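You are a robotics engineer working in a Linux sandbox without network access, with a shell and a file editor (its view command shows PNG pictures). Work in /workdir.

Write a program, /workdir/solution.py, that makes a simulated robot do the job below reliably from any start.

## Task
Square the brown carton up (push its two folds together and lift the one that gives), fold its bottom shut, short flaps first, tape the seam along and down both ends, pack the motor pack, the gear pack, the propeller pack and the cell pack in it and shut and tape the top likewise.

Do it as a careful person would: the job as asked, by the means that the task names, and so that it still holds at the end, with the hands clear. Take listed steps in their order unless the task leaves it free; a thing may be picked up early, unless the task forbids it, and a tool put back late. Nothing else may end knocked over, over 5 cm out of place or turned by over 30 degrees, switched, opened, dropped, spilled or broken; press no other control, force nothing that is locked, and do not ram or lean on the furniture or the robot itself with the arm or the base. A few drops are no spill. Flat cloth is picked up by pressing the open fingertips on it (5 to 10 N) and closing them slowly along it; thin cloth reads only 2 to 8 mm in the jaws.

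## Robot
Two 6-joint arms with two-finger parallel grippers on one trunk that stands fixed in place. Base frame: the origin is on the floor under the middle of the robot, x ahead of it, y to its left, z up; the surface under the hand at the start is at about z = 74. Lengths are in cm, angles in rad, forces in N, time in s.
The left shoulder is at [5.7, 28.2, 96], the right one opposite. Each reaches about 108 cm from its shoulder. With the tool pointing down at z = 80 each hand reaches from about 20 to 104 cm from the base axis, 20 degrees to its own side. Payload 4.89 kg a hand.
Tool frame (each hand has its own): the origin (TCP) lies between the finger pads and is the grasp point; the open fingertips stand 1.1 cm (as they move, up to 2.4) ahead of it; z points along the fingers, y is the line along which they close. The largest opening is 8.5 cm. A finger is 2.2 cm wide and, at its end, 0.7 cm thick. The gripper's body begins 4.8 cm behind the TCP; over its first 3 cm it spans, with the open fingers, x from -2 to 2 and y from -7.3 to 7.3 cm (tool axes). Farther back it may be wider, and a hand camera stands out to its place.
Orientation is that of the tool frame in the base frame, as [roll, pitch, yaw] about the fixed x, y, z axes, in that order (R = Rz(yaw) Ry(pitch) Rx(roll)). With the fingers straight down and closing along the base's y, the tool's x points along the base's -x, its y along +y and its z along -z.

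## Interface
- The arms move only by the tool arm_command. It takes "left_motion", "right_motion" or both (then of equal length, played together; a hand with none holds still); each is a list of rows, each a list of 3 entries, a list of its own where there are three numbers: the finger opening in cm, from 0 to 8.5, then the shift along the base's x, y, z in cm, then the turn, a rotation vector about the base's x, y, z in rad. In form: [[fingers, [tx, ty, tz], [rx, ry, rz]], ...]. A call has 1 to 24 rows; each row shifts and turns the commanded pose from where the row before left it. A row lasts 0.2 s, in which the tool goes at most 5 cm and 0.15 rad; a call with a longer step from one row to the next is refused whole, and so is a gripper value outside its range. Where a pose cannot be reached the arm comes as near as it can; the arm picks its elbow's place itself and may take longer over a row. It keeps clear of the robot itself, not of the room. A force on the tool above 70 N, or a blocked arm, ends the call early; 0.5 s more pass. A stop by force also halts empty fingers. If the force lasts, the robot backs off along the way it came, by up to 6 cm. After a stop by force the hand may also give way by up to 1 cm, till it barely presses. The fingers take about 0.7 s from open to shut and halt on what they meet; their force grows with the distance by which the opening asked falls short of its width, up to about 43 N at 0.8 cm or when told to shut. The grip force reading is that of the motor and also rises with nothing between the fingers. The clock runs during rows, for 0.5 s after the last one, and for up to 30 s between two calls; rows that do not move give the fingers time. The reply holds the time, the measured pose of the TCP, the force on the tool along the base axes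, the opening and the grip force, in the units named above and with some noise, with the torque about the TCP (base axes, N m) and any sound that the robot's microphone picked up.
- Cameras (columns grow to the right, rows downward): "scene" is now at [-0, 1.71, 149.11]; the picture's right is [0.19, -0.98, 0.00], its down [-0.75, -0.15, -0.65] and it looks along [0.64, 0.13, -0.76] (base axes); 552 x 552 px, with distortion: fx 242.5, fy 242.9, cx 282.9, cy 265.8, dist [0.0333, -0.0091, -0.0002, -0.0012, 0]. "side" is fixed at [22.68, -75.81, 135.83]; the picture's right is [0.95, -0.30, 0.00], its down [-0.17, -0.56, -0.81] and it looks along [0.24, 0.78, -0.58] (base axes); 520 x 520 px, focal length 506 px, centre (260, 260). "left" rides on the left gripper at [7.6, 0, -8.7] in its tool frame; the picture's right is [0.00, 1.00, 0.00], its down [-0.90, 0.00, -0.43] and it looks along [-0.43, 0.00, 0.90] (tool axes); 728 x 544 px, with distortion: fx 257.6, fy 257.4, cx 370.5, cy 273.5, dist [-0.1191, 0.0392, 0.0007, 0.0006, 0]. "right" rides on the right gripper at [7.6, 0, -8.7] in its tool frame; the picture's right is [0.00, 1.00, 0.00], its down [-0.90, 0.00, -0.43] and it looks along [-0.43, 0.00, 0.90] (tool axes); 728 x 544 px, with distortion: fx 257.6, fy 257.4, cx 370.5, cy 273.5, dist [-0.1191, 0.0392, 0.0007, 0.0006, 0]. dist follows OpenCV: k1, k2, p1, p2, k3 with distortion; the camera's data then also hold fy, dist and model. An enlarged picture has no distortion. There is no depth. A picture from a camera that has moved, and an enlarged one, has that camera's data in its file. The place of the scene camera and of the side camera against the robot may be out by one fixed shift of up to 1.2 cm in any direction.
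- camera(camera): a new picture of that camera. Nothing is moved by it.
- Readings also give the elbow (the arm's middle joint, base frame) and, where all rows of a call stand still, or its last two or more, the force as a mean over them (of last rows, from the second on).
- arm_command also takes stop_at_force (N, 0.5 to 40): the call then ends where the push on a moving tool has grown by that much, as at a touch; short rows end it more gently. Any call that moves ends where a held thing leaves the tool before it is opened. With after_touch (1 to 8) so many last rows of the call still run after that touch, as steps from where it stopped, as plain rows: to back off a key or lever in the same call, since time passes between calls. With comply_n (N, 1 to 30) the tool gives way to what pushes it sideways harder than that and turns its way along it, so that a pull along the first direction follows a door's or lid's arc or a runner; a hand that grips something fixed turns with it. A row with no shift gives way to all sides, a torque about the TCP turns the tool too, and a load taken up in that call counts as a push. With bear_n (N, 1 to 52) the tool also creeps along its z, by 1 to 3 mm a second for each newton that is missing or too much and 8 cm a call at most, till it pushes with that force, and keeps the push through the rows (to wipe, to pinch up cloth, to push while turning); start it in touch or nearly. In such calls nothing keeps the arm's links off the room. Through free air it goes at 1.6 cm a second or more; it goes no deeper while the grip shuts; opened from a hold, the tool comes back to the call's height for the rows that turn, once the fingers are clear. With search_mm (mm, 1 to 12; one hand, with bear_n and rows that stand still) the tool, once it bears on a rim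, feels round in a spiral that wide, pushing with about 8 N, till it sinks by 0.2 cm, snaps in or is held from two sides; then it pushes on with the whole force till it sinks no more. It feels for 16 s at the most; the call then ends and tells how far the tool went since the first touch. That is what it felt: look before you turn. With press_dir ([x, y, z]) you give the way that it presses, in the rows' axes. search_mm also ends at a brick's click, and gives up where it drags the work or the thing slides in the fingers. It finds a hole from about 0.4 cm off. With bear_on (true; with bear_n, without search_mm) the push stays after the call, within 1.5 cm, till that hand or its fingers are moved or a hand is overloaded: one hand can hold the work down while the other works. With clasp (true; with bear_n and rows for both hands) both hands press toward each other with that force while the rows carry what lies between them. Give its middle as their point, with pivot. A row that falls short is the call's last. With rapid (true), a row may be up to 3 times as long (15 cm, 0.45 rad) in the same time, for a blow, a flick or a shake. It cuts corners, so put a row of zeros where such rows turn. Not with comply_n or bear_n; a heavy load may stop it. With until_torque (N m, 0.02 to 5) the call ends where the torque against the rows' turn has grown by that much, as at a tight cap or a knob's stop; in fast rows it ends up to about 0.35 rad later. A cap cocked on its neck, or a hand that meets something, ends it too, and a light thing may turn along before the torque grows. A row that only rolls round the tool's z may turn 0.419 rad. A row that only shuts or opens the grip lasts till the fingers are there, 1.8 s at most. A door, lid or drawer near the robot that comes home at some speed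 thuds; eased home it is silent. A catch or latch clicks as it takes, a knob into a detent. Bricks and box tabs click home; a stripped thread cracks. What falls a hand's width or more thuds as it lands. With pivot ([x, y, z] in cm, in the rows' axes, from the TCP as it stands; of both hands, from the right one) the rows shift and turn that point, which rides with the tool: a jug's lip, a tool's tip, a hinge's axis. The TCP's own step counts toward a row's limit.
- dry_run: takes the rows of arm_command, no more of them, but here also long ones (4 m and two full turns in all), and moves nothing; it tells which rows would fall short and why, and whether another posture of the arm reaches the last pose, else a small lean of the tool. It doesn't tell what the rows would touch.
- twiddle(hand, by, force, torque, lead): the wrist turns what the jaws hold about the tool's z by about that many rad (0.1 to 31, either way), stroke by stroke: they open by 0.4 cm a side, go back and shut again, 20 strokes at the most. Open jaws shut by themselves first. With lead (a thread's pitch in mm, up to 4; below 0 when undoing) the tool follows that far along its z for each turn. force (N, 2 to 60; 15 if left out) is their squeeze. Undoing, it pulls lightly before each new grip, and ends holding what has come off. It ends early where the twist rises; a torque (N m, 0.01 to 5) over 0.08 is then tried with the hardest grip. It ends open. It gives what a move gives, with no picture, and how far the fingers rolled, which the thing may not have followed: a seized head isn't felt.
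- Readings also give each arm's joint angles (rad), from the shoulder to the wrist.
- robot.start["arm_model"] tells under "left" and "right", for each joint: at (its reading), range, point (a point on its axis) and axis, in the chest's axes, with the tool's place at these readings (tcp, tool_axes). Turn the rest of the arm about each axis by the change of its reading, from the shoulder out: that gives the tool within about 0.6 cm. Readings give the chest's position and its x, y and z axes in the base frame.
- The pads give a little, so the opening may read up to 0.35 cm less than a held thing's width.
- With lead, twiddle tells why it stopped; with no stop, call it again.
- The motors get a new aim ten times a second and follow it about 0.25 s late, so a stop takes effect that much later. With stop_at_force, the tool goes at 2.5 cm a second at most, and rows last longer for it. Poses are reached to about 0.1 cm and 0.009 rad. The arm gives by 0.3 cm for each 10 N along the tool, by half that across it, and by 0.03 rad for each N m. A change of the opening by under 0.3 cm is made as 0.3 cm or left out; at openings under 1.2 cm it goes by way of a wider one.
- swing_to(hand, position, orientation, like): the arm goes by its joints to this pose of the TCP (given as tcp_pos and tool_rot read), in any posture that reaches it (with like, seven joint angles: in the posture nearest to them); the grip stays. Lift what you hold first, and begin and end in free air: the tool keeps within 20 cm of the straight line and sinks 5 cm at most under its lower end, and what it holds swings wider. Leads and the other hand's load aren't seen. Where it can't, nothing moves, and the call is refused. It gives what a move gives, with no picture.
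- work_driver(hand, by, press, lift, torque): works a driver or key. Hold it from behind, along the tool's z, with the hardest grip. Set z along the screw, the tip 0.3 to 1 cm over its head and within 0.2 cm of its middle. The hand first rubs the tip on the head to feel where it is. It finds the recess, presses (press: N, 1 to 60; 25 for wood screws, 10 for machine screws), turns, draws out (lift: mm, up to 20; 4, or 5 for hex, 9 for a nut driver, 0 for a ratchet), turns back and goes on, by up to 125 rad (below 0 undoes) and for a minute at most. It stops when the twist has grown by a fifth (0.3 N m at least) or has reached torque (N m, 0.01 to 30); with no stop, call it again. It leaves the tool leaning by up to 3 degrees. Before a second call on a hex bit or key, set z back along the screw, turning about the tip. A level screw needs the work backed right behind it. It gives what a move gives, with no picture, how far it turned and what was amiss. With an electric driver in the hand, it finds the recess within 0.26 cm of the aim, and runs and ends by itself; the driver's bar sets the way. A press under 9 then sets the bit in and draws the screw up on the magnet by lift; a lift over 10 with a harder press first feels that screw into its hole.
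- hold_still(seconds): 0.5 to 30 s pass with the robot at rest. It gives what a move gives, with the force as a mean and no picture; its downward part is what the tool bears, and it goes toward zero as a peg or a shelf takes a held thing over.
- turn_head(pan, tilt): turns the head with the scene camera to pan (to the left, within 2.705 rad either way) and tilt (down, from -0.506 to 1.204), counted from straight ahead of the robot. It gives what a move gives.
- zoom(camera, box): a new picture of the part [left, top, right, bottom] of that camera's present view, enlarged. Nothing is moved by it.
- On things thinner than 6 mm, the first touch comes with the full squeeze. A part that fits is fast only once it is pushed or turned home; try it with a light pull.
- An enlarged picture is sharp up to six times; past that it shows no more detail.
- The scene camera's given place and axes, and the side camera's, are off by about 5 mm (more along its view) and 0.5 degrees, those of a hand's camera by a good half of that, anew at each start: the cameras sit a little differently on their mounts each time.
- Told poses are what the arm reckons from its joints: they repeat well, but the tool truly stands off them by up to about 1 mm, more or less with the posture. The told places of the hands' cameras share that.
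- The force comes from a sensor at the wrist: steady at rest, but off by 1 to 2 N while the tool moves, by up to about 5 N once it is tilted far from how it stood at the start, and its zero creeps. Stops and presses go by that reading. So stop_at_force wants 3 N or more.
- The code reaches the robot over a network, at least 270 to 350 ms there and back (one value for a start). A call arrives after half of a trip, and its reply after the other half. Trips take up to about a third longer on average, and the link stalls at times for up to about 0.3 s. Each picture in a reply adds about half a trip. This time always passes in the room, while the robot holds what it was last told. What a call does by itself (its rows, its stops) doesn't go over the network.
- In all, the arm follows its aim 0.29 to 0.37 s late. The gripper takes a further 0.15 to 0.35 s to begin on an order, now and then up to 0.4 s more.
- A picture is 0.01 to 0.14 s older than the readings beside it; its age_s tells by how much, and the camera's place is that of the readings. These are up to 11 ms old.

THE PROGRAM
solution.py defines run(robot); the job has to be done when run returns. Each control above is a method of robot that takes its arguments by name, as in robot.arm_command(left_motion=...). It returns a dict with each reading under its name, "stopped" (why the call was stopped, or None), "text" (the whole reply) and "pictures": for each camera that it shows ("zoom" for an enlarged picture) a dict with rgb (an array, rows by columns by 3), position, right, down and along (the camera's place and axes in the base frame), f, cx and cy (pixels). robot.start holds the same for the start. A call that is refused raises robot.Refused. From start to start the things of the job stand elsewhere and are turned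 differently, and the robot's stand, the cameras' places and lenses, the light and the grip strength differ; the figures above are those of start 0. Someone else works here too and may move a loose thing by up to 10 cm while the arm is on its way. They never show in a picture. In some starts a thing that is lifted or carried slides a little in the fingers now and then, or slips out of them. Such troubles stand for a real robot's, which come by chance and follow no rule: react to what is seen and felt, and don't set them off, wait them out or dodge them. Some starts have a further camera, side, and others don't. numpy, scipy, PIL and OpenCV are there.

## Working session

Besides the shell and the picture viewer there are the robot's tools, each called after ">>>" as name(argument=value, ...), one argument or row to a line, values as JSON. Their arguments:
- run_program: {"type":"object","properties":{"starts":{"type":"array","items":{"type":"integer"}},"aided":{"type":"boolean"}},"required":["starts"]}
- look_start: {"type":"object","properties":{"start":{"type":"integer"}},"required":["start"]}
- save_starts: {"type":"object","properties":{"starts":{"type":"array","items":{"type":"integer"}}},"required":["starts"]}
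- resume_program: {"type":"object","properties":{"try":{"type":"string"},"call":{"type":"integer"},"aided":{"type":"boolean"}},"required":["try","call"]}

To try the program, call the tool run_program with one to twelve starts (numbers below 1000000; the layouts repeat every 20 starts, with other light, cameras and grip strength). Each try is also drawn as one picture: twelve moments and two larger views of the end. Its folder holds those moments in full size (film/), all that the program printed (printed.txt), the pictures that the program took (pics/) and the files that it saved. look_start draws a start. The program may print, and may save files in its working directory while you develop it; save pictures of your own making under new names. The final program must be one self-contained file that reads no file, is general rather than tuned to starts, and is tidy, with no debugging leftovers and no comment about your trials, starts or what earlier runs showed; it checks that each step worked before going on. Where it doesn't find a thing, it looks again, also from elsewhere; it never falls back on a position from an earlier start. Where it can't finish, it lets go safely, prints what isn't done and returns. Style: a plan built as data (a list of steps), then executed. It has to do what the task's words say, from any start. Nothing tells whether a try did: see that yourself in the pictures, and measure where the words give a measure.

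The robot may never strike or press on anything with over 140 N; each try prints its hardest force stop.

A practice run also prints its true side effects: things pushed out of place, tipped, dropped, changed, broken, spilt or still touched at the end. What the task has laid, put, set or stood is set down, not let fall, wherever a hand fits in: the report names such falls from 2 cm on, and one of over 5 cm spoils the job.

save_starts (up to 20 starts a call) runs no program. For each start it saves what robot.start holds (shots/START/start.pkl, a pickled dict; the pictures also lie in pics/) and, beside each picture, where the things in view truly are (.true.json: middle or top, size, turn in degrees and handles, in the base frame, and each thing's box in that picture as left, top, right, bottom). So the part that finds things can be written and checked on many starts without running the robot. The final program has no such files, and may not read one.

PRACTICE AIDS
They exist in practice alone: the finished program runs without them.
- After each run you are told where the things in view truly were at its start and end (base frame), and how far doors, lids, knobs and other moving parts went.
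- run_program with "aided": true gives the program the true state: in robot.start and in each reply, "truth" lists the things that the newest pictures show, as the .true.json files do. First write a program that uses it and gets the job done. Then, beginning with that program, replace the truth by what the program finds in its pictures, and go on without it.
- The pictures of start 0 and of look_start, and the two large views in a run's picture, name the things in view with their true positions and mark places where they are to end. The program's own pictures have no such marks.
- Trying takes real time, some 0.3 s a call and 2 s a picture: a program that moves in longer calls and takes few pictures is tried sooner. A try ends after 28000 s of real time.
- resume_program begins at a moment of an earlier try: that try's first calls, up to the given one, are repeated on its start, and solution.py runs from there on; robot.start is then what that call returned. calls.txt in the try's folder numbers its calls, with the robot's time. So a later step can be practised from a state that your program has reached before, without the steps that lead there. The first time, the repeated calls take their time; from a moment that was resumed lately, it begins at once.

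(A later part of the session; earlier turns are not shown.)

```bash
cd /workdir && cat src/b_sight.py; cat dev/ed.py; cat dev/l2.py; cat dev/off.py; cat dev/tail.py; cat dev/slip.py
```

```text
# ------------------------------------------------------------------ sight

DIRECTIONS = 12
COLOURS = ("brown", "other", "pale", "dark", "grey", "red", "orange", "green", "blue")
WOOD = vec(0.80, 0.68, 0.50)
AJAR = 0.5    # an end of the carton whose flaps have been bent and have sprung back part way


def ramp(value, low, high):
    return np.clip((value - low) / (high - low), 0, 1)


def colour_maps(rgb):
    """How well each pixel fits each of COLOURS, with the table's wood as the reference colour."""
    hue, sat, value = cv2.split(cv2.cvtColor(rgb, cv2.COLOR_RGB2HSV))
    wood = (abs(hue - 33) < 14) & (abs(sat - 0.4) < 0.24) & (value > 0.45)
    if wood.mean() > 0.03:
        rgb = rgb * (WOOD / np.median(rgb[wood], 0)).astype(np.float32)
    hue, sat, value = cv2.split(cv2.cvtColor(rgb, cv2.COLOR_RGB2HSV))

    def near(middle, width):
        return ramp(abs((hue - middle + 180) % 360 - 180), width + 6, width)

    brown = near(34, 11) * ramp(sat, 0.18, 0.27) * ramp(sat, 0.72, 0.6) * ramp(value, 0.42, 0.56)
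    lit = ramp(value, 0.12, 0.22)
    return [brown, 1 - brown, ramp(sat, 0.3, 0.18) * ramp(value, 0.55, 0.7), ramp(sat, 0.4, 0.25) * ramp(value, 0.7, 0.5),
            ramp(sat, 0.36, 0.22) * lit, near(355, 15) * ramp(sat, 0.2, 0.45) * lit, near(27, 10) * ramp(sat, 0.52, 0.68) * lit,
            near(145, 32) * ramp(sat, 0.08, 0.3) * lit, near(218, 18) * ramp(sat, 0.2, 0.45) * lit]


def edge_maps(rgb):
    """The strength of edges, from 0 to 1, for each direction in which they may run."""
    shade = np.log(cv2.GaussianBlur(rgb, (0, 0), 1.0) + 0.06)
    shade += 1.5 * (shade - shade.mean(-1, keepdims=True))
    gx, gy = cv2.Sobel(shade, -1, 1, 0), cv2.Sobel(shade, -1, 0, 1)
    xx, xy, yy = dot(gx, gx), dot(gx, gy), dot(gy, gy)
    noise = 3 * np.median(np.sqrt(xx + yy)) + 0.05
    maps = []
    for angle in np.arange(DIRECTIONS) * 180 / DIRECTIONS:
        along = np.abs(xx * cos(angle) ** 2 + yy * sin(angle) ** 2 + xy * sin(2 * angle))
        strength = np.maximum(0, np.sqrt(np.abs(xx + yy - along)) - 1.5 * np.sqrt(along))
        maps.append(strength / (strength + noise))
    return maps


def gripper_hulls(pose, opening):
    """Corners of the parts of a gripper that stand in its own camera's view."""
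    inner, tip = opening / 2 - 0.25, finger_reach(opening) + 0.3
    finger = [(x, inner + y, tip - z) for x in (-1.4, 1.4) for y, z in ((0, 0), (1.2, 0), (0, 4.6), (2.6, 4.6))]
    links = [(x, y, z) for x in (-2.2, 2.2)
             for y, z in ((inner, tip - 4), (inner + 2.6, tip - 4.6), (7.2, -7), (7.2, -9), (0.3, -8))]
    body = [(x, y, z) for x in (-3.9, 3.9) for y in (-3.9, 3.9) for z in (-5.3, -10)]
    return [carried(pose, np.array(part) * (1, side, 1)) for part in (finger, links, body) for side in (1, -1)]


class View:
    """A picture without distortion, and what may be read from it beside the robot's balls and hulls."""

    def __init__(self, picture, balls=(), hulls=()):
        self.position = np.array(picture["position"], float)
        self.axes = np.array([picture[name] for name in ("right", "down", "along")], float)
        self.f, self.cx, self.cy = picture["f"], picture["cx"], picture["cy"]
        rgb = np.ascontiguousarray(picture["rgb"])
        if picture.get("dist") is not None:
            ideal, real = (np.array([[self.f, 0, self.cx], [0, fy, self.cy], [0, 0, 1]])
                           for fy in (self.f, picture.get("fy", self.f)))
            rgb = cv2.undistort(rgb, real, np.array(picture["dist"], float), None, ideal)
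        self.rgb = rgb.astype(np.float32) / 255
        self.filled = cv2.erode((rgb.max(-1) > 0).astype(np.uint8), np.ones((5, 5)), borderValue=0)
        self.open = self.filled.copy()
        for points in hulls:
            cv2.fillConvexPoly(self.open, cv2.convexHull(self.pixels(points).astype(np.int32)), 0)
        for *centre, radius in balls:
            right, down, depth = self.axes @ (centre - self.position)
            if depth > 2 * radius:
                middle = int(self.cx + self.f * right / depth), int(self.cy + self.f * down / depth)
                cv2.circle(self.open, middle, int(self.f * radius / depth), 0, -1)
        self.edges, self.colours = edge_maps(self.rgb), colour_maps(self.rgb)

    def pixels(self, points):
        local = (points - self.position) @ self.axes.T
        return self.f * local[..., :2] / np.maximum(local[..., 2:], 1) + (self.cx, self.cy)

    def shades(self, points):
        """At each point, how much more red than blue there is and the log of the brightness; NaN out of view."""
        red, green, blue = cv2.split(cv2.blur(self.rgb, (3, 3)))
        u, v = self.pixels(points).astype(np.float32).T[:, None]
        return np.array([cv2.remap(np.where(self.open, shade, np.float32("nan")), u, v, cv2.INTER_NEAREST, borderValue=math.nan)[0]
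                         for shade in ((red - blue) / (red + blue + 0.05), np.log(red + green + blue + 0.1))])

    def sheet(self, slack):
        """All maps, one below the other, widened by so many pixels. What is usual counts as zero."""
        edges, colours = self.edges, self.colours
        if slack >= 1:
            kernel = np.ones((2 * int(slack) + 1,) * 2)
            edges = [cv2.GaussianBlur(cv2.dilate(m, kernel), (0, 0), slack / 2) for m in edges]
            colours = [cv2.GaussianBlur(m, (0, 0), slack / 2) for m in colours]
        wide = (int(30 + 8 * slack),) * 2
        return np.vstack([1.5 * (m - cv2.blur(m, wide)) - 0.1 for m in edges] + [m - 0.5 for m in colours]).astype(np.float32)


class Look:
    """How a thing looks: marks on its edges and coloured patches, in its own frame, true within the slack."""

    def __init__(self, slack=0.0, by_area=False):
        self.marks, self.slack, self.by_area = np.zeros((0, 14), np.float32), slack, by_area

    @property
    def points(self):
        return self.marks[:, :3]

    def add(self, points, tangents, faces, kind, weight):
        rows = np.zeros((len(points), 14), np.float32)
        rows[:, :3], rows[:, 3:6], rows[:, 6:12], rows[:, 12], rows[:, 13] = \
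            points, tangents, np.ravel(faces), kind, weight / len(points)
        self.marks = np.vstack([self.marks, rows])
        return self

    def line(self, start, end, weight=1.0, faces=(Z, Z), count=8):
        start, end = vec(*start), vec(*end)
        points = start + np.outer((np.arange(count) + 0.5) / count, end - start)
        return self.add(points, unit(end - start), faces, -1, weight)

    def outline(self, corners, weight=1.0, count=8):
        for start, end in zip(corners, corners[1:] + corners[:1]):
            self.line(start, end, weight, count=count)
        return self

    def circle(self, middle, radius, weight=1.0, face=Z):
        return self.add(ring(middle, radius), cross(Z, ring((0, 0, 0), 1)), (face, face), -1, weight)

    def box(self, length, width, bottom, top, x=0.0, rest=1.0, weight=1.0, count=8):
        """The edges of a box, of which the top ones weigh most. Each shows where one of its two faces does."""
        corners = [vec(*corner) + X * x for corner in corners_of(length, width, 0)]
        low, high, normals = Z * bottom, Z * top, [X, Y, -X, -Y]
        for i, normal in enumerate(normals):
            start, end = corners[i], corners[(i + 1) % 4]
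            self.line(start + high, end + high, weight, (normal, Z), count)
            self.line(start + low, end + low, rest, (normal, -Z), count)
            self.line(start + low, start + high, rest * min(1, (top - bottom) / width), (normal, normals[i - 1]), count)
        return self

    def placed(self, frame):
        self.marks[:, :12] = (self.marks[:, :12].reshape(-1, 3) @ frame[:3, :3].T).reshape(-1, 12)
        self.marks[:, :3] += frame[:3, 3]
        return self

    def patch(self, colour, points, weight=1.0, face=Z):
        return self.add(np.array(points, float), X, (face, face), COLOURS.index(colour), weight)

    def evidence(self, view, sheet, poses):
        """For each pose: how well the marks in view fit, and their weight."""
        turns, origins, axes = (part.astype(np.float32) for part in (poses[:, :3, :3], poses[:, :3, 3] - view.position, view.axes))
        points, tangents, face, other_face = np.split(self.marks[:, :12].T, 4)
        x, y, depth = (axes @ turns @ points + (origins @ axes.T)[:, :, None]).transpose(1, 0, 2)
        tx, ty, tz = (axes @ turns @ tangents).transpose(1, 0, 2)
        x, y = x / np.maximum(depth, 1), y / np.maximum(depth, 1)
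        direction = np.rint(np.arctan2(ty - y * tz, tx - x * tz) * (DIRECTIONS / np.pi)).astype(np.int32) % DIRECTIONS
        layer = np.where(self.marks[:, 12] < 0, direction, DIRECTIONS + self.marks[:, 12])
        height, width = view.open.shape
        u, v = np.clip(view.cx + view.f * x, 0, width - 1), np.clip(view.cy + view.f * y, 0, height - 1)
        eye = -(origins[:, None] @ turns)[:, 0]
        facing = np.maximum(*(eye @ normal - (points * normal).sum(0) for normal in (face, other_face))) / np.maximum(depth, 1)
        weights = self.marks[:, 13] * ((facing > 0.1) & (depth > 1) & (view.open[v.astype(np.int32), u.astype(np.int32)] > 0))
        if self.by_area:
            weights *= 3 * np.minimum(facing, 1)
        values = cv2.remap(sheet, u.astype(np.float32), (v + layer * height).astype(np.float32), cv2.INTER_LINEAR)
        return np.array([(values * weights).sum(1), weights.sum(1)])

    def rank(self, views, poses, slack, share):
        """The order of the poses by the evidence of all views, forgiving so many cm, and the fit of the first.

        A fit is above 0 for a likeness. It is less where not even this share of the marks is in view.
        """
        total = np.zeros((2, len(poses)))
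        middle = carried(poses.mean(0), self.points.mean(0))
        for view in views:
            sheet = view.sheet(min(max(slack, self.slack) * view.f / np.linalg.norm(middle - view.position), 20))
            for i in range(0, len(poses), 4000):
                total[:, i:i + 4000] += self.evidence(view, sheet, poses[i:i + 4000])
        order = np.argsort(-total[0])
        return order, total[0, order[0]] / max(total[1, order[0]], share * self.marks[:, 13].sum())

    def find(self, views, around, reach, swing, step, rise=0.0, share=0.5):
        """The best pose within a level reach, a rise and a swing about the vertical from another, and its fit."""
        radius = np.linalg.norm(self.marks[:, :2], axis=1).mean()
        cell = vec(step, step, step, min(15.0, math.degrees(step / radius)))
        counts = np.ceil(vec(reach, reach, rise, swing) / cell)
        spots = lattice(*counts) * cell
        for keep in (60, 30, 12, 6, 4, 3, 2, 1):
            poses = about(around[:3, 3], poses_at(spots)) @ around
            order, fit = self.rank(views, poses, cell[0] / 2, share)
            if cell[0] < 0.06 or keep == 1:
                return poses[order[0]], fit
            cell /= 2
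            spots = np.unique((spots[order[:keep], None] + lattice(*2 * np.sign(counts)) * cell).reshape(-1, 4).round(4), axis=0)

    def find_fallen(self, views, around, reach, rests, bodies):
        """The same for a thing that lies about as in one of its rests, turned any way, perhaps on something."""
        rng, middle = np.random.default_rng(0), self.points.mean(0)
        radius = np.linalg.norm(self.points - middle, axis=1).mean()
        spots = place(*around[:2], 0) @ poses_at(lattice(*np.ceil(vec(reach, reach, 0, 24) / 2)) * (2, 2, 0, 15))
        poses = np.concatenate([spots @ shift(z=0.2 - ((self.points - middle) @ rest[2, :3]).min()) @ rest @ shift(*-middle)
                                for rest in rests])
        for spread in 1.2 * 0.8 ** np.arange(14):
            free = distance_to(bodies, poses[:, :3, :3] @ middle + poses[:, :3, 3]) > 0.5
            poses = poses[free] if free.any() else poses
            order, fit = self.rank(views, poses, spread, 0.25)
            best = poses[order[:int(10 + 150 * spread ** 2)]]
            poses = np.repeat(best, 6000 // len(best), 0)
            centres = poses[:, :3, :3] @ middle
            turns = Rotation.from_rotvec(rng.normal(0, 0.7 * spread / radius, centres.shape))
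            poses[:, :3, :3] = turns.as_matrix() @ poses[:, :3, :3]
            poses[:, :3, 3] += centres - turns.apply(centres) + rng.normal(0, 0.6 * spread, centres.shape)
            lowest = (poses[:, 2, :3] @ self.points.T).min(1) + poses[:, 2, 3] - TABLE
            poses[:, 2, 3] -= np.where(lowest < spread + 0.2, lowest, 0)
            poses = np.concatenate([best, poses])
        return best[0], fit


def poses_at(spots):
    """Level poses from rows of x, y, z and yaw."""
    poses = np.tile(np.eye(4), (len(spots), 1, 1))
    poses[:, :3, :3], poses[:, :3, 3] = Rotation.from_rotvec(np.outer(spots[:, 3], Z), degrees=True).as_matrix(), spots[:, :3]
    return poses


def lattice(*counts):
    return np.stack(np.meshgrid(*(np.arange(-n, n + 1) for n in counts)), -1).reshape(-1, len(counts))


def ring(middle, radius, count=16):
    return vec(*middle) + radius * np.array([[cos(a), sin(a), 0] for a in np.arange(count) * 360 / count])


def grid(xs, ys, z):
    return [(x, y, z) for x in xs for y in ys]


def corners_of(length, width, z):
    return [(sx * length / 2, sy * width / 2, z) for sx, sy in ((1, -1), (1, 1), (-1, 1), (-1, -1))]


def fingertips_look(opening):
    """In the tool's frame, as the hand's own camera sees them."""
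    look, tip, behind = Look(), finger_reach(opening) - 0.2, (-Z, -Z)
    for inner, outer in ((opening / 2, opening / 2 + 0.7), (-opening / 2, -opening / 2 - 0.7)):
        look.line((1.1, inner, tip), (1.1, outer, tip), 1, behind, 4).line((1.1, outer, tip), (1.1, outer, tip - 1), 0.5, behind)
        look.line((-1.1, inner, tip), (1.1, inner, tip), 1, behind).line((-1.1, inner, tip), (-1.1, inner, tip - 3), 1, behind)
    return look


def flat_carton_look():
    """Its x points from the fold that gives to the fold that stays; the slots lie nearer to that one."""
    look = Look().line((18, -12, 0.7), (18, 12, 0.7), 1.5).line((-18, -12, 1.25), (-18, 12, 1.25), 1.5)
    for side in (1, -1):
        look.line((-18, side * 12.1, 1.25), (3, side * 12.1, 1.25)).line((3, side * 12, 1.25), (18, side * 12, 0.7))
        look.line((3, side * 5, 1.25), (3, side * 12, 1.25), count=4)
        look.line((-18, side * 4.4, 1.25), (3, side * 4.4, 1.25), 0.7).line((3, side * 4.1, 1.25), (18, side * 4.1, 0.7), 0.7)
    return look.patch("brown", grid((-16, -6, 6, 16), (-10, 0, 10), 1) + grid((-20, 20), (-10, 0, 10), 0), 4)


def carton_look(stages, bends=(0, 0, 0)):
    """With the bottom toward +y and the top toward -y. Each end has 0, 1 or 2 pairs of flaps folded.

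    At an end that is AJAR, the short flaps, the first long one and the second have these bends.
    """
    look = Look(0.1)
    for side in (1, -1):
        x, z = side * X, side * Z
        for other in (1, -1):
            look.line((side * 10.7, -4.4, other * 7.7), (side * 10.7, 4.4, other * 7.7), 1.2, (x, other * Z))
< truncated lines 275-367 >
... hull[:1]])
        gone = np.append(0, np.linalg.norm(np.diff(hull, axis=0), axis=1).cumsum())
        u, v = (np.interp(np.linspace(0, gone[-1], 161), gone, side).astype(np.float32) for side in hull.T)
        inward = unit(np.stack([-np.gradient(v), np.gradient(u)], -1))
        return np.tanh(dot(cv2.remap(slopes, u[None], v[None], cv2.INTER_LINEAR)[0], inward)).mean() * gone[-1] / 850

    cell = vec(0.2, 1.2, 0.1)
    seats = lattice(10, 8, 0) * cell + (0.8, 6, 0)
    for blur in (6, 3, 2, 1.5):
        blueness = cv2.GaussianBlur((blue - red) / (blue + red + 0.1), (0, 0), blur)
        slopes = np.dstack(np.gradient(blueness)[::-1]) * view.filled[..., None] * np.float32(blur / 0.06)
        fits = np.array([fit(seat, slopes) - 0.01 * abs(seat[0]) for seat in seats])
        best, cell = seats[np.argsort(-fits)[:3]], cell / 2
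        seats = np.unique((best[:, None] + lattice(2, 2, 2) * cell).reshape(-1, 3).round(4), axis=0)
    return grasp_at(*best[0, :2], 0), fits.max()


def pack_look(colour, size):
    """Its origin is its middle. White labels cover most of its top and of its long sides."""
    half = size / 2
    look = Look(by_area=True).box(*size[:2], -half[2], half[2], rest=1, count=6)
    for face in (X, -X, Y, -Y, Z, -Z):
        points = np.array([point for point in lattice(3, 3, 3) / 3 if point @ face == 1])
        inside = np.sort(abs(points))[:, 1] < 1 if face[1] or face[2] > 0 else np.zeros(len(points), bool)
        for kind, part in ((colour, points[~inside]), ("grey", points[inside & (abs(points[:, 1]) != 2 / 3)])):
            if len(part):
                look.patch(kind, part * (half - 0.15) + 0.15 * face, len(part) / (2 * half @ abs(face)) * 0.5, face)
    return look


GUN = "tape gun"
PACKS = {"motor pack": "red", "gear pack": "blue", "propeller pack": "green", "cell pack": "orange"}
SIZES = {"motor pack": vec(7.5, 4.8, 3.0), "gear pack": vec(8.5, 5.2, 2.6), "propeller pack": vec(8.0, 5.5, 2.4),
         "cell pack": vec(6.2, 5.2, 3.2), GUN: vec(13, 2.2, 3.4)}    # of the gun, its handle's
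LOOKS = {GUN: gun_look(), "tray": tray_look(), **{name: pack_look(colour, SIZES[name]) for name, colour in PACKS.items()}}
FALLEN_LOOKS = {**LOOKS, GUN: fallen_gun_look()}
PACK_RESTS = [shift(), shift(z=3), spin("x", 180), spin("x", 90), spin("y", 90)]
GUN_RESTS = [shift(), spin("x", 180), spin("y", -20) @ spin("x", -90), spin("y", -7) @ spin("x", 90)]
def sub(f,a,b):
    f='/workdir/'+(f if '/' in f else 'src/'+{'a':'a_core','b':'b_sight','c':'c_ways','d':'d_job','e':'e_plan'}[f]+'.py')
    s=open(f).read(); assert s.count(a)==1,(f,a,s.count(a)); open(f,'w').write(s.replace(a,b))
def between(f,a,z,b):
    f='/workdir/'+(f if '/' in f else 'src/'+{'a':'a_core','b':'b_sight','c':'c_ways','d':'d_job','e':'e_plan'}[f]+'.py')
    s=open(f).read(); assert s.count(a)==1,(f,a,s.count(a)); i=s.index(a); j=len(s) if z is None else s.index(z,i+1); open(f,'w').write(s[:i]+b+s[j:])
exec(open('/workdir/dev/off.py').read())
_s=search
def search(f,*a,**k):
    s,m=_s(f,*a,**k)
    if m<1 and len(s)>5: print('   ',s.round(),f(*s).round(1)[f(*s)<1.5],np.nonzero(f(*s)<1.5)[0])
    return s,m
for i in map(int,sys.argv[1:]):
    j=job_for(i); t=time.time(); R=[]; f=j.room_at_best_places; j.room_at_best_places=lambda: (R.append(f()),R[-1])[1]
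    try: j.choose_places()
    except Failure as e: print(e)
    o=f'{i} rooms {np.round(R,1)} '+' '.join(str(spot_of(p).round().astype(int)) for p in j.places.values())
    if 'tray' in j.places: j.packs={k:j.places['tray']@np.linalg.inv(j.things['tray'])@p for k,p in j.packs.items()}; j.things['tray']=j.places['tray']
    for w,c in (('bottom',(1,0)),('top',(3,2))):
        j.carton=Carton(j.places[w],*c); g,r=j.taping_grasp(); o+=f' gun {np.degrees(np.arcsin(g[0,2])):.0f} {r:.1f}'
    for k,p in j.packs.items(): j.things[k]=p@shift(z=0.4+SIZES[k][2]/2)
    o+=' packs '+' '.join(f'{r:.1f}/{spans(k,g)[1]:.1f}' for k in j.packs for g,r in [j.pack_grasp(k)])
    print(o,f'{time.time()-t:.0f}s',flush=True)
exec(open('/workdir/dev/vis.py').read())
class Fake:
    def __init__(s,i): s.start=pickle.load(open(f'/workdir/shots/{i}/start.pkl','rb'))
def job_for(i):
    j=Job(Fake(i)); j.things={k:place(*v) for k,v in pickle.load(open(f'/workdir/dev/lay{i}.pkl','rb')).items()}
    j.things[GUN]=j.things.pop('gun'); j.carton=Carton(j.things.pop('flat')); j.arms.keys=dict(HOME)
    j.packs={k:j.things.pop(k) for k in PACKS if k in j.things}
    j.things.pop("edge")
    return j


# ================= development tail
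import os, pickle, base64, time, traceback, inspect
np.set_printoptions(precision=2, suppress=True, linewidth=200)
class Proxy:
    def __init__(s, robot, n):
        s.r, s.n, s.start, s.Refused, s.T, s.clock = robot, n, robot.start, robot.Refused, {}, robot.start.get('clock', 0)
    def __getattr__(s, name):
        f = getattr(s.r, name)
        def call(**kw):
            r = f(**kw); s.n += 1; s.clock = r.get('clock', s.clock)
            for t in r.get('truth') or []: s.T[t['name'].replace('brown carton ', '')] = dict(t, n=s.n)
            if name == 'arm_command' and VERBOSE:
                fr = [x for x in inspect.stack()[1:4] if x.function not in ('follow', 'grip')][0]
                o = f'  {s.n} {s.clock:.0f}s {fr.function}:{fr.frame.f_locals.get("name", fr.lineno)} r{max(len(v) for k, v in kw.items() if k.endswith("motion"))}'
                for h in HANDS:
                    f3 = np.array(r[h + "_wrist_force"]) @ (JOB.carton.pose[:3, :3] if JOB.carton else np.eye(3))
                    o += f' {h[0].upper() if h + "_motion" in kw else h[0]}[{f3[0]:.1f} {f3[1]:.1f} {f3[2]:.1f}]' + (f'w{r[h + "_gripper_width"]:.2f}' if h + '_motion' in kw else '')
                if fr.function == 'move': o += ' ' + str(np.array(fr.frame.f_locals['stations'][-1], float))
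                if r['stopped']: o += ' STOP ' + r['stopped'][11:60]
                o += ''.join(' ' + l for l in r['text'].splitlines() if l.startswith('heard'))
                if VERBOSE > 1 or r['stopped'] or 'heard' in o: print(o)
            return r
        return call
JOB = None; STEP = [0]
def fresh(): return {k: t for k, t in JOB.robot.T.items() if t['n'] > JOB.robot.n - 4}
def true_error(pose):
    T = fresh(); inv = np.linalg.inv(pose); o = ''
    for k, nm in (('brown carton', 'F'), ('back wall', 'B'), ('left wall', 'L'), ('right wall', 'R')):
        if k in T: o += f" {nm}{carried(inv, np.array(T[k]['centre'], float))}"
    if 'brown carton' in T: o += f" dyaw {(T['brown carton']['yaw'] - yaw_of(pose) + 90) % 180 - 90:.1f}"
    return o + ' ' + ' '.join(sorted(''.join(w[0] for w in k.split()) + f"={t['now']:.0f}" for k, t in T.items() if 'now' in t and abs(t['now']) > 3))
def true_pose(c):
    T = fresh(); f = T.get('brown carton')
    if not f: return None
    y0 = yaw_of(c.pose); yaw = y0 + (f['yaw'] - y0 + 90) % 180 - 90
    if c.turns is None: return place(*f['centre'][:2], yaw) @ shift(-7.5)
    for a, b in (('left wall', 'right wall'), ('brown carton', 'back wall')):
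        if a in T and b in T: return place(*(np.array(T[a]['centre'][:2]) + T[b]['centre'][:2]) / 2, yaw)
    return place(*f['centre'][:2], yaw) @ shift(-1.3 * (c.turns == 0), {1: -7.5, 3: 7.5}.get(c.turns, 0))
_init = View.__init__
def init(self, picture, balls=(), hulls=()):
    _init(self, picture, balls, hulls); self.raw = (dict(picture, rgb=cv2.imencode('.png', np.ascontiguousarray(picture['rgb']))[1]), balls, hulls)
View.__init__ = init
def dump(views, who, tp, a, k):
    c = JOB.carton
    pickle.dump(dict(views=[(dict(v.raw[0], position=v.position), *v.raw[1:]) for v in views], who=who, true=tp, T=fresh(), carton=c and (c.pose, c.turns, c.folds), args=a, kw=k, step=STEP[0], keys=JOB.arms.keys), open(f'see{JOB.robot.n:03d}.pkl', 'wb'))
def brief(v): return '[' + ' '.join(f'{x:.1f}' for x in v) + ']'
_cfind = Carton.find
def cfind(self, views, *a):
    pose, fit = _cfind(self, views, *a); tp = true_pose(self)
    print(f'  {JOB.robot.n} carton {self.turns},{self.folds} moved {brief(spot_of(np.linalg.inv(self.pose) @ pose))} fit {fit:.2f}' + ('' if tp is None else f' err {brief(spot_of(np.linalg.inv(tp) @ pose))} ' + true_error(pose).split('dyaw')[-1].split(' ', 2)[-1]))
    dump(views, 'carton', tp, a, {})
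    return (tp, 1.0) if CHEAT and tp is not None else (pose, fit)
Carton.find = cfind
def thing_error(name, pose):
    t = fresh().get('blue tape gun' if name == GUN else name)
    if not t: return ''
    c = carried(pose, vec(9.45, 1.7, 2.9) * (name == GUN)); m = 360 if name == GUN else 180
    return f" err {brief(c - t['centre'])} {(yaw_of(pose) - t['yaw'] + m / 2) % m - m / 2:.0f} tilt {np.degrees(np.arccos(min(1, pose[2, 2]))):.0f}/{t.get('tilt', 0)}"
_find = Look.find
def find(self, views, *a, **k):
    pose, fit = _find(self, views, *a, **k); fr = inspect.stack()[1]; who = fr.function
    if who == '<genexpr>': return pose, fit
    name = next((k for L in (LOOKS, FALLEN_LOOKS) for k, l in L.items() if l is self), "") or fr.frame.f_locals.get("name", "")
    o = f'  {JOB.robot.n} {who} {name} {brief(spot_of(pose))} fit {fit:.2f}' + thing_error(name, pose)
    if who == 'calibrate': o = f'  calibrate {(np.linalg.inv(a[0]) @ pose)[:3, 3]} {fit:.2f}'
    elif who not in ('survey', 'search_for', 'ready_pack'): dump(views, who + ' ' + name, None, a, k)
    if who not in ('survey', 'ready_pack') or VERBOSE > 1 or fit < 0.25: print(o)
    return pose, fit
Look.find = find
_ff = Look.find_fallen
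def find_fallen(self, views, *a):
    pose, fit = _ff(self, views, *a); name = next(k for k, l in FALLEN_LOOKS.items() if l is self)
    print(f'  {JOB.robot.n} fallen {name} views {len(views)} reach {a[1]} {brief(pose[:3, 3])} up {brief(pose[2, :3])} fit {fit:.2f}' + thing_error(name, pose)); dump(views, 'fallen ' + name, None, a, {})
    return pose, fit
Look.find_fallen = find_fallen
_gs = grasp_seen
def grasp_seen(view, tool, grasp):
    G, fit = _gs(view, tool, grasp); g = grasp @ np.linalg.inv(G); t = fresh().get('blue tape gun')
    e = brief(carried(np.linalg.inv(tool @ np.linalg.inv(G)), np.array(t['centre'], float)) - (9.45, 1.7, 2.9)) if t else ''
    print(f'  {JOB.robot.n} grasp slide {carried(g, grasp[:3, 3])[0] - grasp[0, 3]:.1f} turn {np.degrees(np.arctan2(-g[2, 0], g[0, 0])):.1f} fit {fit:.2f} err {e}')
    return G, fit
_search = search
def search(room_of, *a, **k):
    s, m = _search(room_of, *a, **k)
    if m < 0.3 and inspect.stack()[1].function not in ('best_rest',) or inspect.stack()[1].function in ('room_at_best_places', 'drag'): print(f'  search {inspect.stack()[1].function} {s.round(0)} room {m:.1f} at {room_of(*s).argmin()}')
    return s, m
def snap(job, size=50, at=None):
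    c = job.robot.camera(camera='scene')['pictures']['scene'] if not hasattr(job, 'cam') else job.cam
    job.cam = {k: c[k] for k in ('position', 'right', 'down', 'along', 'f', 'cx', 'cy')}
    d = (job.carton.pose[:3, 3] + Z * 12 if at is None else at) - np.array(c['position']); zc = d @ c['along']
    u, v, k = c['cx'] + c['f'] * (d @ c['right']) / zc, c['cy'] + c['f'] * (d @ c['down']) / zc, c['f'] * size / 2 / zc
    job.robot.zoom(camera='scene', box=[int(max(0, u - k)), int(max(0, v - k)), int(min(551, u + k)), int(min(551, v + k))])
    print(f'  {job.robot.n} snap' + true_error(job.carton.pose))
_run, _Job = run, Job
class Stop(BaseException): pass
def wrap(number, step):
    action = step.action
    def act(job, *a):
        if number < FIRST and not STEP[0]: return
        if number >= LAST: raise Stop
        STEP[0] = number; print(f'#{number} {step.what} @{job.robot.n} {job.robot.clock:.0f}s')
        try: action(job, *a)
        except Failure:
            if job.carton and VERBOSE: snap(job)
            raise
        if number in SNAPS: snap(job)
        st = {k: v for k, v in job.__dict__.items() if k not in ('robot', 'arms', 'carton', 'cam')}
        st.update(keys=job.arms.keys, loads=job.arms.loads, carton=(job.carton.pose, job.carton.turns, job.carton.folds))
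        open(f'state{number + 1}' + ('_%d' % job.robot.n if os.path.exists(f'state{number + 1}.txt') else '') + '.txt', 'w').write(f'{job.robot.n} ' + base64.b64encode(pickle.dumps(st)).decode())
    step.action = act
def run(robot):
    global JOB, Job
    JOB = job = _Job(Proxy(robot, CALL)); Job = lambda robot: job
    if STATE:
        st = pickle.loads(base64.b64decode(STATE)); job.arms.keys, job.arms.loads = st.pop('keys'), st.pop('loads')
        c = st.pop('carton'); job.carton = Carton(c[0], c[1], c[2] or 0); job.__dict__.update(st)
        job.things.setdefault('table', place(*TABLE_SPOT))
        for d in (job.things, job.places):
            if 'gun' in d: d[GUN] = d.pop('gun')
    for number, step in enumerate(PLAN): wrap(number, step)
    try: _run(job.robot)
    except Stop: pass
    except Exception: print(traceback.format_exc()[-900:])
    print(f'END @{job.robot.n} {job.robot.clock:.0f}s')
    if QUIET: print(' ' * 1500)

# ---- practice slips: the fingers open in mid-move
import zlib
SLIP = dict(done=[], left=None, rng=None)
_getattr = Proxy.__getattr__
def slip_getattr(s, name):
    call = _getattr(s, name)
    if name != 'arm_command': return call
    def slipping(**kw):
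        if SLIP['rng'] is None:
            SLIP['rng'] = np.random.default_rng(zlib.crc32(np.ascontiguousarray(s.start['pictures']['scene']['rgb'][::9, ::9]).tobytes()) + SEED if 'scene' in s.start.get('pictures', {}) else SEED)
        who = [x.function for x in inspect.stack()[1:4] if x.function not in ('follow', 'grip')][0]
        for stage, (hand, steps, span) in enumerate(STAGES):
            rows = kw.get(hand + '_motion')
            if rows and JOB.arms.holds(hand) and 'stop_at_force' not in kw and who in SLIP_IN and stage not in SLIP['done'] and STEP[0] in steps:
                if SLIP['left'] is None: SLIP['left'] = int(SLIP['rng'].integers(*span))
                k = SLIP['left']; SLIP['left'] -= len(rows)
                if k < len(rows):
                    k = min(k, 21); SLIP['left'] = None; SLIP['done'].append(stage); w = min(8.5, JOB.arms.width(hand) + 1.0)
                    new = {m: [list(r) for r in v[:k + 3]] for m, v in kw.items() if m.endswith('motion')}
                    for r in new[hand + '_motion'][k:]: r[0] = w
                    call(**new); s.hold_still(seconds=1)
                    r = dict(call(**{hand + '_motion': [[rows[0][0], [0, 0, 0], [0, 0, 0]]]}))
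                    r['stopped'] = f'stopped in row {k + 1} ({hand} hand): the held thing left the tool'
                    print(f'  {s.n} SLIP in {who} hand at {np.array(r[hand + "_tcp_pos"])}')
                    return r
        return call(**kw)
    return slipping
Proxy.__getattr__ = slip_getattr
SEED, SLIP_IN = 1, ('travel', 'take_gun', 'lay_gun_down', 'pack', 'move_gun')
STAGES = [('right', (12, 13, 14), (8, 85)), ('left', (21, 23), (2, 45)), ('left', (25, 27), (2, 45)), ('right', (33, 34, 35), (8, 85))]
```

```bash
cd /workdir && ls runs | tail -12; grep -n "" runs/074_start66/printed.txt | sed -n '/#19/,$p' | head -70 | cut -c1-190
```

```text
069_start27
070_start20
070_start21
070_start23
070_start24
071_start21
072_start23
073_start22
074_start50
074_start66
074_start68
074_start85
104:#19 set it down to pack @281 614s
105:  284 carton 3,2 moved [0.0 -0.1 -1.4] fit 0.60 err [-0.1 -0.1 -1.4] fbf=90 lbf=90 lw=88 rbf=90 rw=88
106:#20 have the motor pack at hand @291 635s
107:#21 pack the motor pack @294 644s
108:  297 see_thing motor pack [65.3 11.0 98.2] fit 0.50 err [-0.1 -0.2 0.0] 0 tilt 0/0
109:  305 carton 3,2 moved [-0.2 0.0 0.7] fit 0.48 err [-0.2 -0.1 0.2] bbf=90 bw=92 fbf=90 lbf=90 lw=88 rbf=90 rw=88
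110:  306 674s slipping:2238 r1 L[0.7 0.1 0.4]w5.81 r[0.3 -0.1 -2.0] heard: thud
111:  308 SLIP in travel hand at [ 58.35 -26.72  96.72]
112:  309 snap F[ 0.36 -7.55  4.7 ] B[-0.19  7.8   4.7 ] L[10.86  0.13  4.7 ] R[-10.55   0.1    4.7 ] dyaw -0.2 bw=92 fbf=90 lbf=90 lw=88 rbf=90 rw=88
113:Could not pack the motor pack: what the left hand held has slipped out.
114:#20 have the motor pack at hand @311 681s
115:  315 fallen motor pack views 1 reach 14 [58.1 -26.6 77.0] up [-0.1 0.1 1.0] fit 0.52 err [0.0 -0.1 0.8] 1 tilt 10/0
116:  320 fallen motor pack views 2 reach 4 [58.3 -26.8 75.5] up [0.0 -0.0 1.0] fit 0.42 err [0.2 -0.3 -0.7] 1 tilt 1/0
117:  320 search_for motor pack [58.3 -26.8 51.0] fit 0.39 err [0.2 -0.3 -0.7] 1 tilt 0/0
118:#21 pack the motor pack @320 713s
119:  322 see_thing motor pack [58.2 -26.7 50.0] fit 0.50 err [0.1 -0.2 -0.7] 0 tilt 0/0
120:  330 carton 3,2 moved [-0.1 0.1 -0.0] fit 0.49 err [-0.2 -0.0 0.2] bw=92 fbf=90 lbf=90 lw=88 rbf=90 rw=88
121:  333 743s slipping:2243 r24 L[-0.0 -0.3 1.3]w4.75 r[0.0 -0.4 -2.0] STOP row 22 (left hand): the force on the tool changed
122:  336 see_thing motor pack [58.4 -26.8 50.3] fit 0.51 err [0.1 -0.2 -0.8] -1 tilt 0/0
123:#22 have the gear pack at hand @336 747s
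124:#23 pack the gear pack @338 753s
125:  341 see_thing gear pack [56.7 9.9 -81.9] fit 0.53 err [0.2 0.0 0.0] 0 tilt 0/0
126:  350 carton 3,2 moved [-3.6 -0.8 -1.1] fit 0.47 err [-0.1 -0.2 -0.9] bbf=90 bw=92 fbf=90 lw=88 rbf=90 rw=88
127:  353 carton 3,2 moved [-3.5 -0.6 0.4] fit 0.35 err [-0.0 0.1 0.5] bbf=90 bw=92 fbf=90 lw=88 rbf=90 rw=88
128:  356 carton 3,2 moved [0.1 0.1 -0.2] fit 0.29 err [0.1 0.1 0.4] bbf=90 bw=92 fbf=90 lw=88 rbf=90 rw=88
129:  359 804s slipping:2243 r24 L[-0.2 0.1 0.7]w5.12 r[-0.2 0.4 -1.8] STOP row 20 (left hand): the force on the tool changed
130:  362 snap F[ 0.22 -7.79  4.7 ] B[-0.35  7.5   4.7 ] L[10.61 -0.12  4.7 ] R[-10.74  -0.16   4.7 ] dyaw -0.4 bbf=90 bw=92 fbf=90 lbf=90 lw=88 rbf=90 rw=88
131:Could not pack the gear pack: the left hand fell short of its way.
132:#22 have the gear pack at hand @364 811s
133:  367 ready_pack gear pack [58.2 -3.0 -81.4] fit 0.08 err [7.4 33.8 -0.3] 48 tilt 0/0
134:  369 fallen gear pack views 1 reach 14 [51.1 -37.0 75.7] up [0.1 0.1 1.0] fit 0.39 err [0.3 -0.2 -0.3] 0 tilt 5/0
135:  375 fallen gear pack views 2 reach 4 [50.9 -37.2 75.4] up [0.0 0.0 1.0] fit 0.43 err [0.1 -0.4 -0.6] -0 tilt 2/0
136:  375 search_for gear pack [50.9 -37.2 -128.6] fit 0.41 err [0.1 -0.4 -0.7] 0 tilt 0/0
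137:  search drag [ 1.  3. 67. 12.] room -1.0 at 2
138:#23 pack the gear pack @375 848s
139:#24 have the propeller pack at hand @375 848s
140:#25 pack the propeller pack @378 861s
141:  381 see_thing propeller pack [67.1 -1.0 98.1] fit 0.50 err [-0.0 -0.4 0.0] 0 tilt 0/0
142:  387 885s slipping:2238 r16 L[0.4 0.2 0.2]w6.47 r[-0.2 0.5 -1.7] heard: thud
143:  389 SLIP in travel hand at [ 67.44 -14.1  112.55]
144:  390 snap F[ 0.22 -7.79  4.7 ] B[-0.35  7.5   4.7 ] L[10.61 -0.12  4.7 ] dyaw -0.4 bw=92 lbf=90 lw=88
145:Could not pack the propeller pack: what the left hand held has slipped out.
146:#24 have the propeller pack at hand @392 893s
147:  397 fallen propeller pack views 1 reach 14 [69.3 -10.9 75.7] up [-0.1 -0.0 1.0] fit 0.26 err [-0.0 0.1 -0.2] -1 tilt 6/10
148:  402 fallen propeller pack views 2 reach 4 [69.5 -11.3 75.5] up [0.1 0.0 1.0] fit 0.35 err [0.2 -0.3 -0.4] -1 tilt 5/10
149:  402 search_for propeller pack [69.5 -11.5 104.2] fit 0.30 err [0.2 -0.5 -0.7] -3 tilt 0/10
150:#25 pack the propeller pack @402 922s
151:  404 see_thing propeller pack [69.4 -11.4 105.1] fit 0.37 err [0.1 -0.4 -0.7] -2 tilt 0/10
152:  412 carton 3,2 moved [-0.1 -0.1 0.2] fit 0.36 err [-0.1 0.0 0.5] bbf=90 bw=92 fbf=90 lbf=90 lw=88 rw=88
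153:  415 954s slipping:2243 r24 L[0.5 -0.3 0.1]w5.45 r[0.0 0.0 -1.8] STOP row 14 (left hand): the force on the tool changed
154:  418 see_thing propeller pack [56.8 -29.7 51.8] fit 0.50 err [-0.1 -0.3 -0.2] 1 tilt 0/0
155:#26 have the cell pack at hand @418 958s
156:#27 pack the cell pack @420 965s
157:  422 see_thing cell pack [58.4 -1.9 -81.0] fit 0.46 err [0.2 -0.0 0.0] 1 tilt 0/0
158:  431 carton 3,2 moved [-8.1 -0.8 3.3] fit 0.31 err [-0.0 0.3 -0.1] bbf=90 bw=92 fbf=90 lbf=90 lw=88 rw=88
159:  433 carton 3,2 moved [-8.0 -0.9 3.0] fit 0.32 err [0.0 0.3 -0.5] bbf=90 bw=92 fbf=90 lbf=90 lw=88 rw=88
160:  436 carton 3,2 moved [0.0 -0.0 0.2] fit 0.28 err [0.0 0.2 -0.3] bbf=90 bw=92 fbf=90 lbf=90 lw=88 rbf=90 rw=88
161:  438 carton 3,2 moved [0.1 -0.1 0.2] fit 0.33 err [0.1 0.2 -0.3] bbf=90 bw=92 lbf=90 lw=88 rbf=90 rw=88
162:  441 snap F[ 0.21 -7.83  4.7 ] B[-0.34  7.47  4.7 ] L[10.62 -0.21  4.7 ] R[-10.75  -0.15   4.7 ] dyaw 0.3 bbf=90 btf=4 bw=92 fbf=90 lbf=90 lw=88 rbf=90 rw=88
163:Could not pack the cell pack: the left hand fell short of its way.
164:#26 have the cell pack at hand @442 1011s
165:  445 1028s slipping:2243 r24 L[0.8 0.6 -0.9]w5.21 r[0.4 -0.1 -1.5] STOP row 24 (left hand): the force on the tool changed
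166:#27 pack the cell pack @449 1037s
167:  451 see_thing cell pack [58.6 -1.8 -80.0] fit 0.45 err [0.3 -0.0 0.0] 1 tilt 0/0
168:  460 carton 3,2 moved [-7.0 0.1 4.6] fit 0.18 err [-0.1 0.1 -2.7] bbf=90 bw=92 fbf=90 lbf=90 lw=88 rbf=90 rw=88
169:  462 carton 3,2 moved [-6.7 0.3 4.9] fit 0.21 err [0.2 0.3 -2.4] bbf=90 bw=92 fbf=90 lbf=90 lw=88 rw=88
170:  465 carton 3,2 moved [-0.3 0.7 4.4] fit 0.19 err [-0.1 0.8 2.0] bbf=90 bw=92 fbf=90 lbf=90 lw=88 rbf=90 rw=88
171:  470 carton 3,2 moved [-0.4 0.8 0.5] fit 0.23 err [-0.2 0.9 -1.8] bbf=90 bw=92 lbf=90 lw=88 rbf=90 rw=88
172:  473 snap F[ 0.66 -8.28  4.7 ] B[-0.08  7.09  4.7 ] L[10.97 -0.52  4.7 ] R[-10.48  -0.72   4.7 ] dyaw 0.8 bbf=90 btf=10 bw=92 lbf=90 lw=88 rbf=90 rw=88
173:Could not pack the cell pack: the left hand fell short of its way.
```

```bash
cd /workdir && grep -n "" runs/074_start68/printed.txt | sed -n '/#28/,$p' | head -40 | cut -c1-210; echo; grep -n "" runs/074_start85/printed.txt | grep -B14 -A8 "^[0-9]*:  466" | cut -c1-210
```

```text
194:#28 have the tape gun at hand for the top @513 1373s
195:#29 fold the top's short flaps @513 1373s
196:  516 carton 3,2 moved [0.2 0.3 0.9] fit 0.33 err [-0.1 0.1 0.2] bbf=90 bw=91 fbf=90 ftf=4 lbf=90 lw=89 rbf=90 rw=89
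197:  520 1388s slipping:2243 r17 L[1.4 -0.8 4.2]w8.51 R[-4.0 2.8 1.6]w0.00 STOP row 9 (right hand): the force on the tool passed 
198:  521 snap F[ 0.84 -8.22  4.7 ] B[0.61 7.15 4.7 ] L[11.41 -0.47  4.7 ] R[-9.96 -0.59  4.7 ] dyaw -0.2 bw=91 fbf=90 ftf=4 lbf=90 lw=89 rbf=90 rw=89
199:Could not fold the top's short flaps: a move was stopped in row 9 (right hand): the force on the tool passed its limit at 91 N (the readings are from after the stop); the commanded pose is now the measured 
200:#29 fold the top's short flaps @524 1394s
201:  527 carton 3,2.5 moved [0.7 -1.3 1.9] fit 0.41 err [-0.1 0.0 0.1] bw=91 fbf=90 ftf=4 lbf=90 lw=89 rbf=90 rw=89
202:  530 carton 3,2.5 moved [0.5 -1.2 1.9] fit 0.36 err [-0.2 0.1 0.1] bw=91 fbf=90 ftf=4 lbf=90 lw=89 rbf=90 rw=89
203:  530 carton 3,2.5 moved [0.6 -1.2 1.9] fit 0.37 err [-0.2 0.2 0.1] bw=91 fbf=90 ftf=4 lbf=90 lw=89 rbf=90 rw=89
204:  534 1439s slipping:2243 r17 L[2.5 -0.3 4.1]w8.57 R[-3.4 2.9 2.8]w0.00 STOP row 9 (right hand): the force on the tool passed 
205:  535 snap F[ 0.96 -8.32  4.7 ] B[0.61 7.1  4.7 ] L[11.42 -0.58  4.7 ] R[-9.99 -0.62  4.7 ] dyaw -0.1 bw=91 fbf=90 ftf=4 lbf=90 lw=89 rbf=90 rw=89
206:Could not fold the top's short flaps: a move was stopped in row 9 (right hand): the force on the tool passed its limit at 92 N (the readings are from after the stop); the commanded pose is now the measured 
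207:#29 fold the top's short flaps @538 1444s
208:  541 carton 3,2.5 moved [0.5 -1.5 3.0] fit 0.39 err [-0.3 0.1 1.1] bw=91 fbf=90 ftf=4 lbf=90 lw=89 rbf=90 rw=89
209:  544 carton 3,2.5 moved [0.5 -1.5 3.0] fit 0.36 err [-0.3 0.1 1.1] bw=91 fbf=90 ftf=4 lbf=90 lw=89 rbf=90 rw=89
210:  544 carton 3,2.5 moved [0.5 -1.5 3.0] fit 0.36 err [-0.2 0.1 1.1] bw=91 fbf=90 ftf=4 lbf=90 lw=89 rbf=90 rw=89
211:  547 carton 3,2.5 moved [0.2 -0.1 -0.2] fit 0.38 err [-0.1 0.1 1.0] bw=91 fbf=90 ftf=4 lbf=90 lw=89 rbf=90 rw=89
212:  551 1499s slipping:2243 r17 L[4.8 1.4 6.3]w8.57 R[-5.7 3.0 4.7]w0.00 STOP row 9 (right hand): the force on the tool passed 
213:  552 snap F[ 0.79 -8.27  4.7 ] B[0.66 7.06 4.7 ] L[11.41 -0.71  4.7 ] R[-9.96 -0.5   4.7 ] dyaw -1.0 bw=91 fbf=90 ftf=4 lbf=90 lw=89 rbf=90 rw=89
214:Could not fold the top's short flaps: a move was stopped in row 9 (right hand): the force on the tool passed its limit at 96 N (the readings are from after the stop); the commanded pose is now the measured 
215:#29 fold the top's short flaps @555 1504s
216:  558 carton 3,2.5 moved [0.5 -1.3 2.3] fit 0.40 err [-0.3 0.2 1.2] bw=91 fbf=90 ftf=4 lbf=90 lw=89 rbf=90 rw=89
217:  562 1520s slipping:2243 r17 L[1.5 -0.4 4.1]w8.51 R[-3.2 1.8 2.7]w0.00 STOP row 9 (right hand): the force on the tool passed 
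218:  563 snap F[ 0.76 -8.34  4.7 ] B[0.62 7.1  4.7 ] L[11.3  -0.73  4.7 ] R[-10.05  -0.47   4.7 ] dyaw -0.2 bw=91 fbf=90 ftf=4 lbf=90 lw=89 rbf=90 rw=89
219:Could not fold the top's short flaps: a move was stopped in row 9 (right hand): the force on the tool passed its limit at 88 N (the readings are from after the stop); the commanded pose is now the measured 
220:#29 fold the top's short flaps @566 1526s
221:  569 carton 3,2.5 moved [0.5 -1.6 2.5] fit 0.40 err [-0.2 0.1 0.7] bw=91 fbf=90 ftf=4 lbf=90 lw=89 rbf=90 rw=89
222:  572 carton 3,2.5 moved [0.6 -1.5 3.3] fit 0.39 err [-0.1 0.3 1.6] bw=91 fbf=90 ftf=4 lbf=90 lw=89 rbf=90 rw=89
223:  572 carton 3,2.5 moved [0.6 -1.5 3.4] fit 0.39 err [-0.1 0.3 1.6] bw=91 fbf=90 ftf=4 lbf=90 lw=89 rbf=90 rw=89
224:  575 carton 3,2.5 moved [0.1 -0.2 -0.9] fit 0.39 err [-0.0 0.1 0.7] bw=91 fbf=90 ftf=4 lbf=90 lw=89 rbf=90 rw=89
225:  579 1582s slipping:2243 r17 L[3.6 0.3 5.8]w8.57 R[-4.2 2.7 3.9]w0.00 STOP row 9 (right hand): the force on the tool passed 
226:  580 snap F[ 0.75 -8.4   4.7 ] B[0.6  7.03 4.7 ] L[11.34 -0.72  4.7 ] R[-10.04  -0.57   4.7 ] dyaw -0.7 bw=91 fbf=90 ftf=4 lbf=90 lw=89 rbf=90 rw=89
227:Could not fold the top's short flaps: a move was stopped in row 9 (right hand): the force on the tool passed its limit at 94 N (the readings are from after the stop); the commanded pose is now the measured 
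228:Not done: fold the top's short flaps; fold the top's long flaps; have the tape gun at hand while holding the top; see where the top's seam lies; take the tape gun for the top; tape the top; put the tape gun
229:END @586 1593s
230:                                                                                                                                                                                                              

155:  444 1063s slipping:2243 r5 l[-1.8 0.8 8.5] R[0.6 -1.6 -1.1]w2.20 heard: rip
156:  445 1065s slipping:2243 r5 l[-2.0 0.3 8.1] R[0.6 -1.5 -0.1]w2.20 heard: rip
157:  446 1067s slipping:2243 r5 l[-2.0 0.7 8.2] R[0.7 -2.0 0.3]w2.20 heard: rip
158:  447 1069s slipping:2243 r5 l[-2.1 0.7 8.4] R[0.4 -1.9 1.5]w2.20 heard: rip
159:  448 1072s slipping:2243 r7 l[-2.1 -1.8 8.0] R[-0.9 -2.0 -1.4]w2.20 heard: rip
160:  449 1074s slipping:2243 r7 l[-1.6 -0.6 8.6] R[-0.5 -1.8 -3.1]w2.20 heard: rip
161:  454 1083s slipping:2243 r1 l[-1.7 -0.7 11.9] R[-6.5 -3.6 -6.3]w2.20 heard: rip
162:  455 1085s slipping:2243 r2 l[-1.4 -0.6 12.1] R[-7.5 -2.7 -6.1]w2.20 heard: rip
163:  456 1086s slipping:2243 r2 l[-1.3 -0.7 12.1] R[-6.4 -2.5 -5.8]w2.20 heard: rip
164:  457 1088s slipping:2243 r2 l[-1.8 -0.9 11.9] R[-7.3 -2.6 -6.1]w2.20 heard: snap, rip
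165:  459 1092s slipping:2243 r7 l[-2.0 -0.8 11.9] R[-0.4 -2.0 -8.8]w2.20 heard: snap
166:#35 put the tape gun back after the top @460 1094s
167:  463 SLIP in travel hand at [ 46.43 -57.71 100.94]
168:  465 grasp slide 0.5 turn -1.5 fit 0.11 err [1.4 0.1 -8.9]
169:  466 1109s slipping:2243 r24 l[-2.3 -1.8 -0.3] R[-0.2 1.3 5.8]w5.80 STOP row 21 (right hand): the force on the tool passed
170:  467 snap F[ 0.37 -7.47  4.7 ] B[-0.27  7.89  4.7 ] L[10.77  0.21  4.7 ] R[-10.62   0.12   4.7 ] dyaw 0.5 bbf=90 btf=90 bw=92 ftf=90 ltf=90 lw=88 rbf=90 rtf=90 rw=88
171:Could not put the tape gun back after the top: a move was stopped in row 21 (right hand): the force on the tool passed its limit at 106 N (the readings are from after the stop); the commanded pose is now th
172:  468 1111s slipping:2243 r7 l[-2.3 -2.1 -0.7] R[0.2 -0.2 -0.7]w3.60 STOP row 5 (right hand): the held thing left the tool;
173:#35 put the tape gun back after the top @469 1113s
174:  471 grasp slide -0.2 turn -5.7 fit 0.17 err [-3.8 -0.1 -13.2]
175:  472 1121s slipping:2243 r24 l[-2.3 -1.7 -0.3] R[-0.7 -1.5 -2.4]w0.00 STOP row 5 (right hand): the held thing left the tool; heard: thud
176:  473 snap F[ 0.37 -7.47  4.7 ] B[-0.27  7.89  4.7 ] L[10.77  0.21  4.7 ] R[-10.62   0.12   4.7 ] dyaw 0.5 bbf=90 btf=90 bw=92 ftf=90 lbf=90 ltf=90 lw=88 rbf=90 rtf=90 rw=88
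177:Could not put the tape gun back after the top: what the right hand held has slipped out.
```

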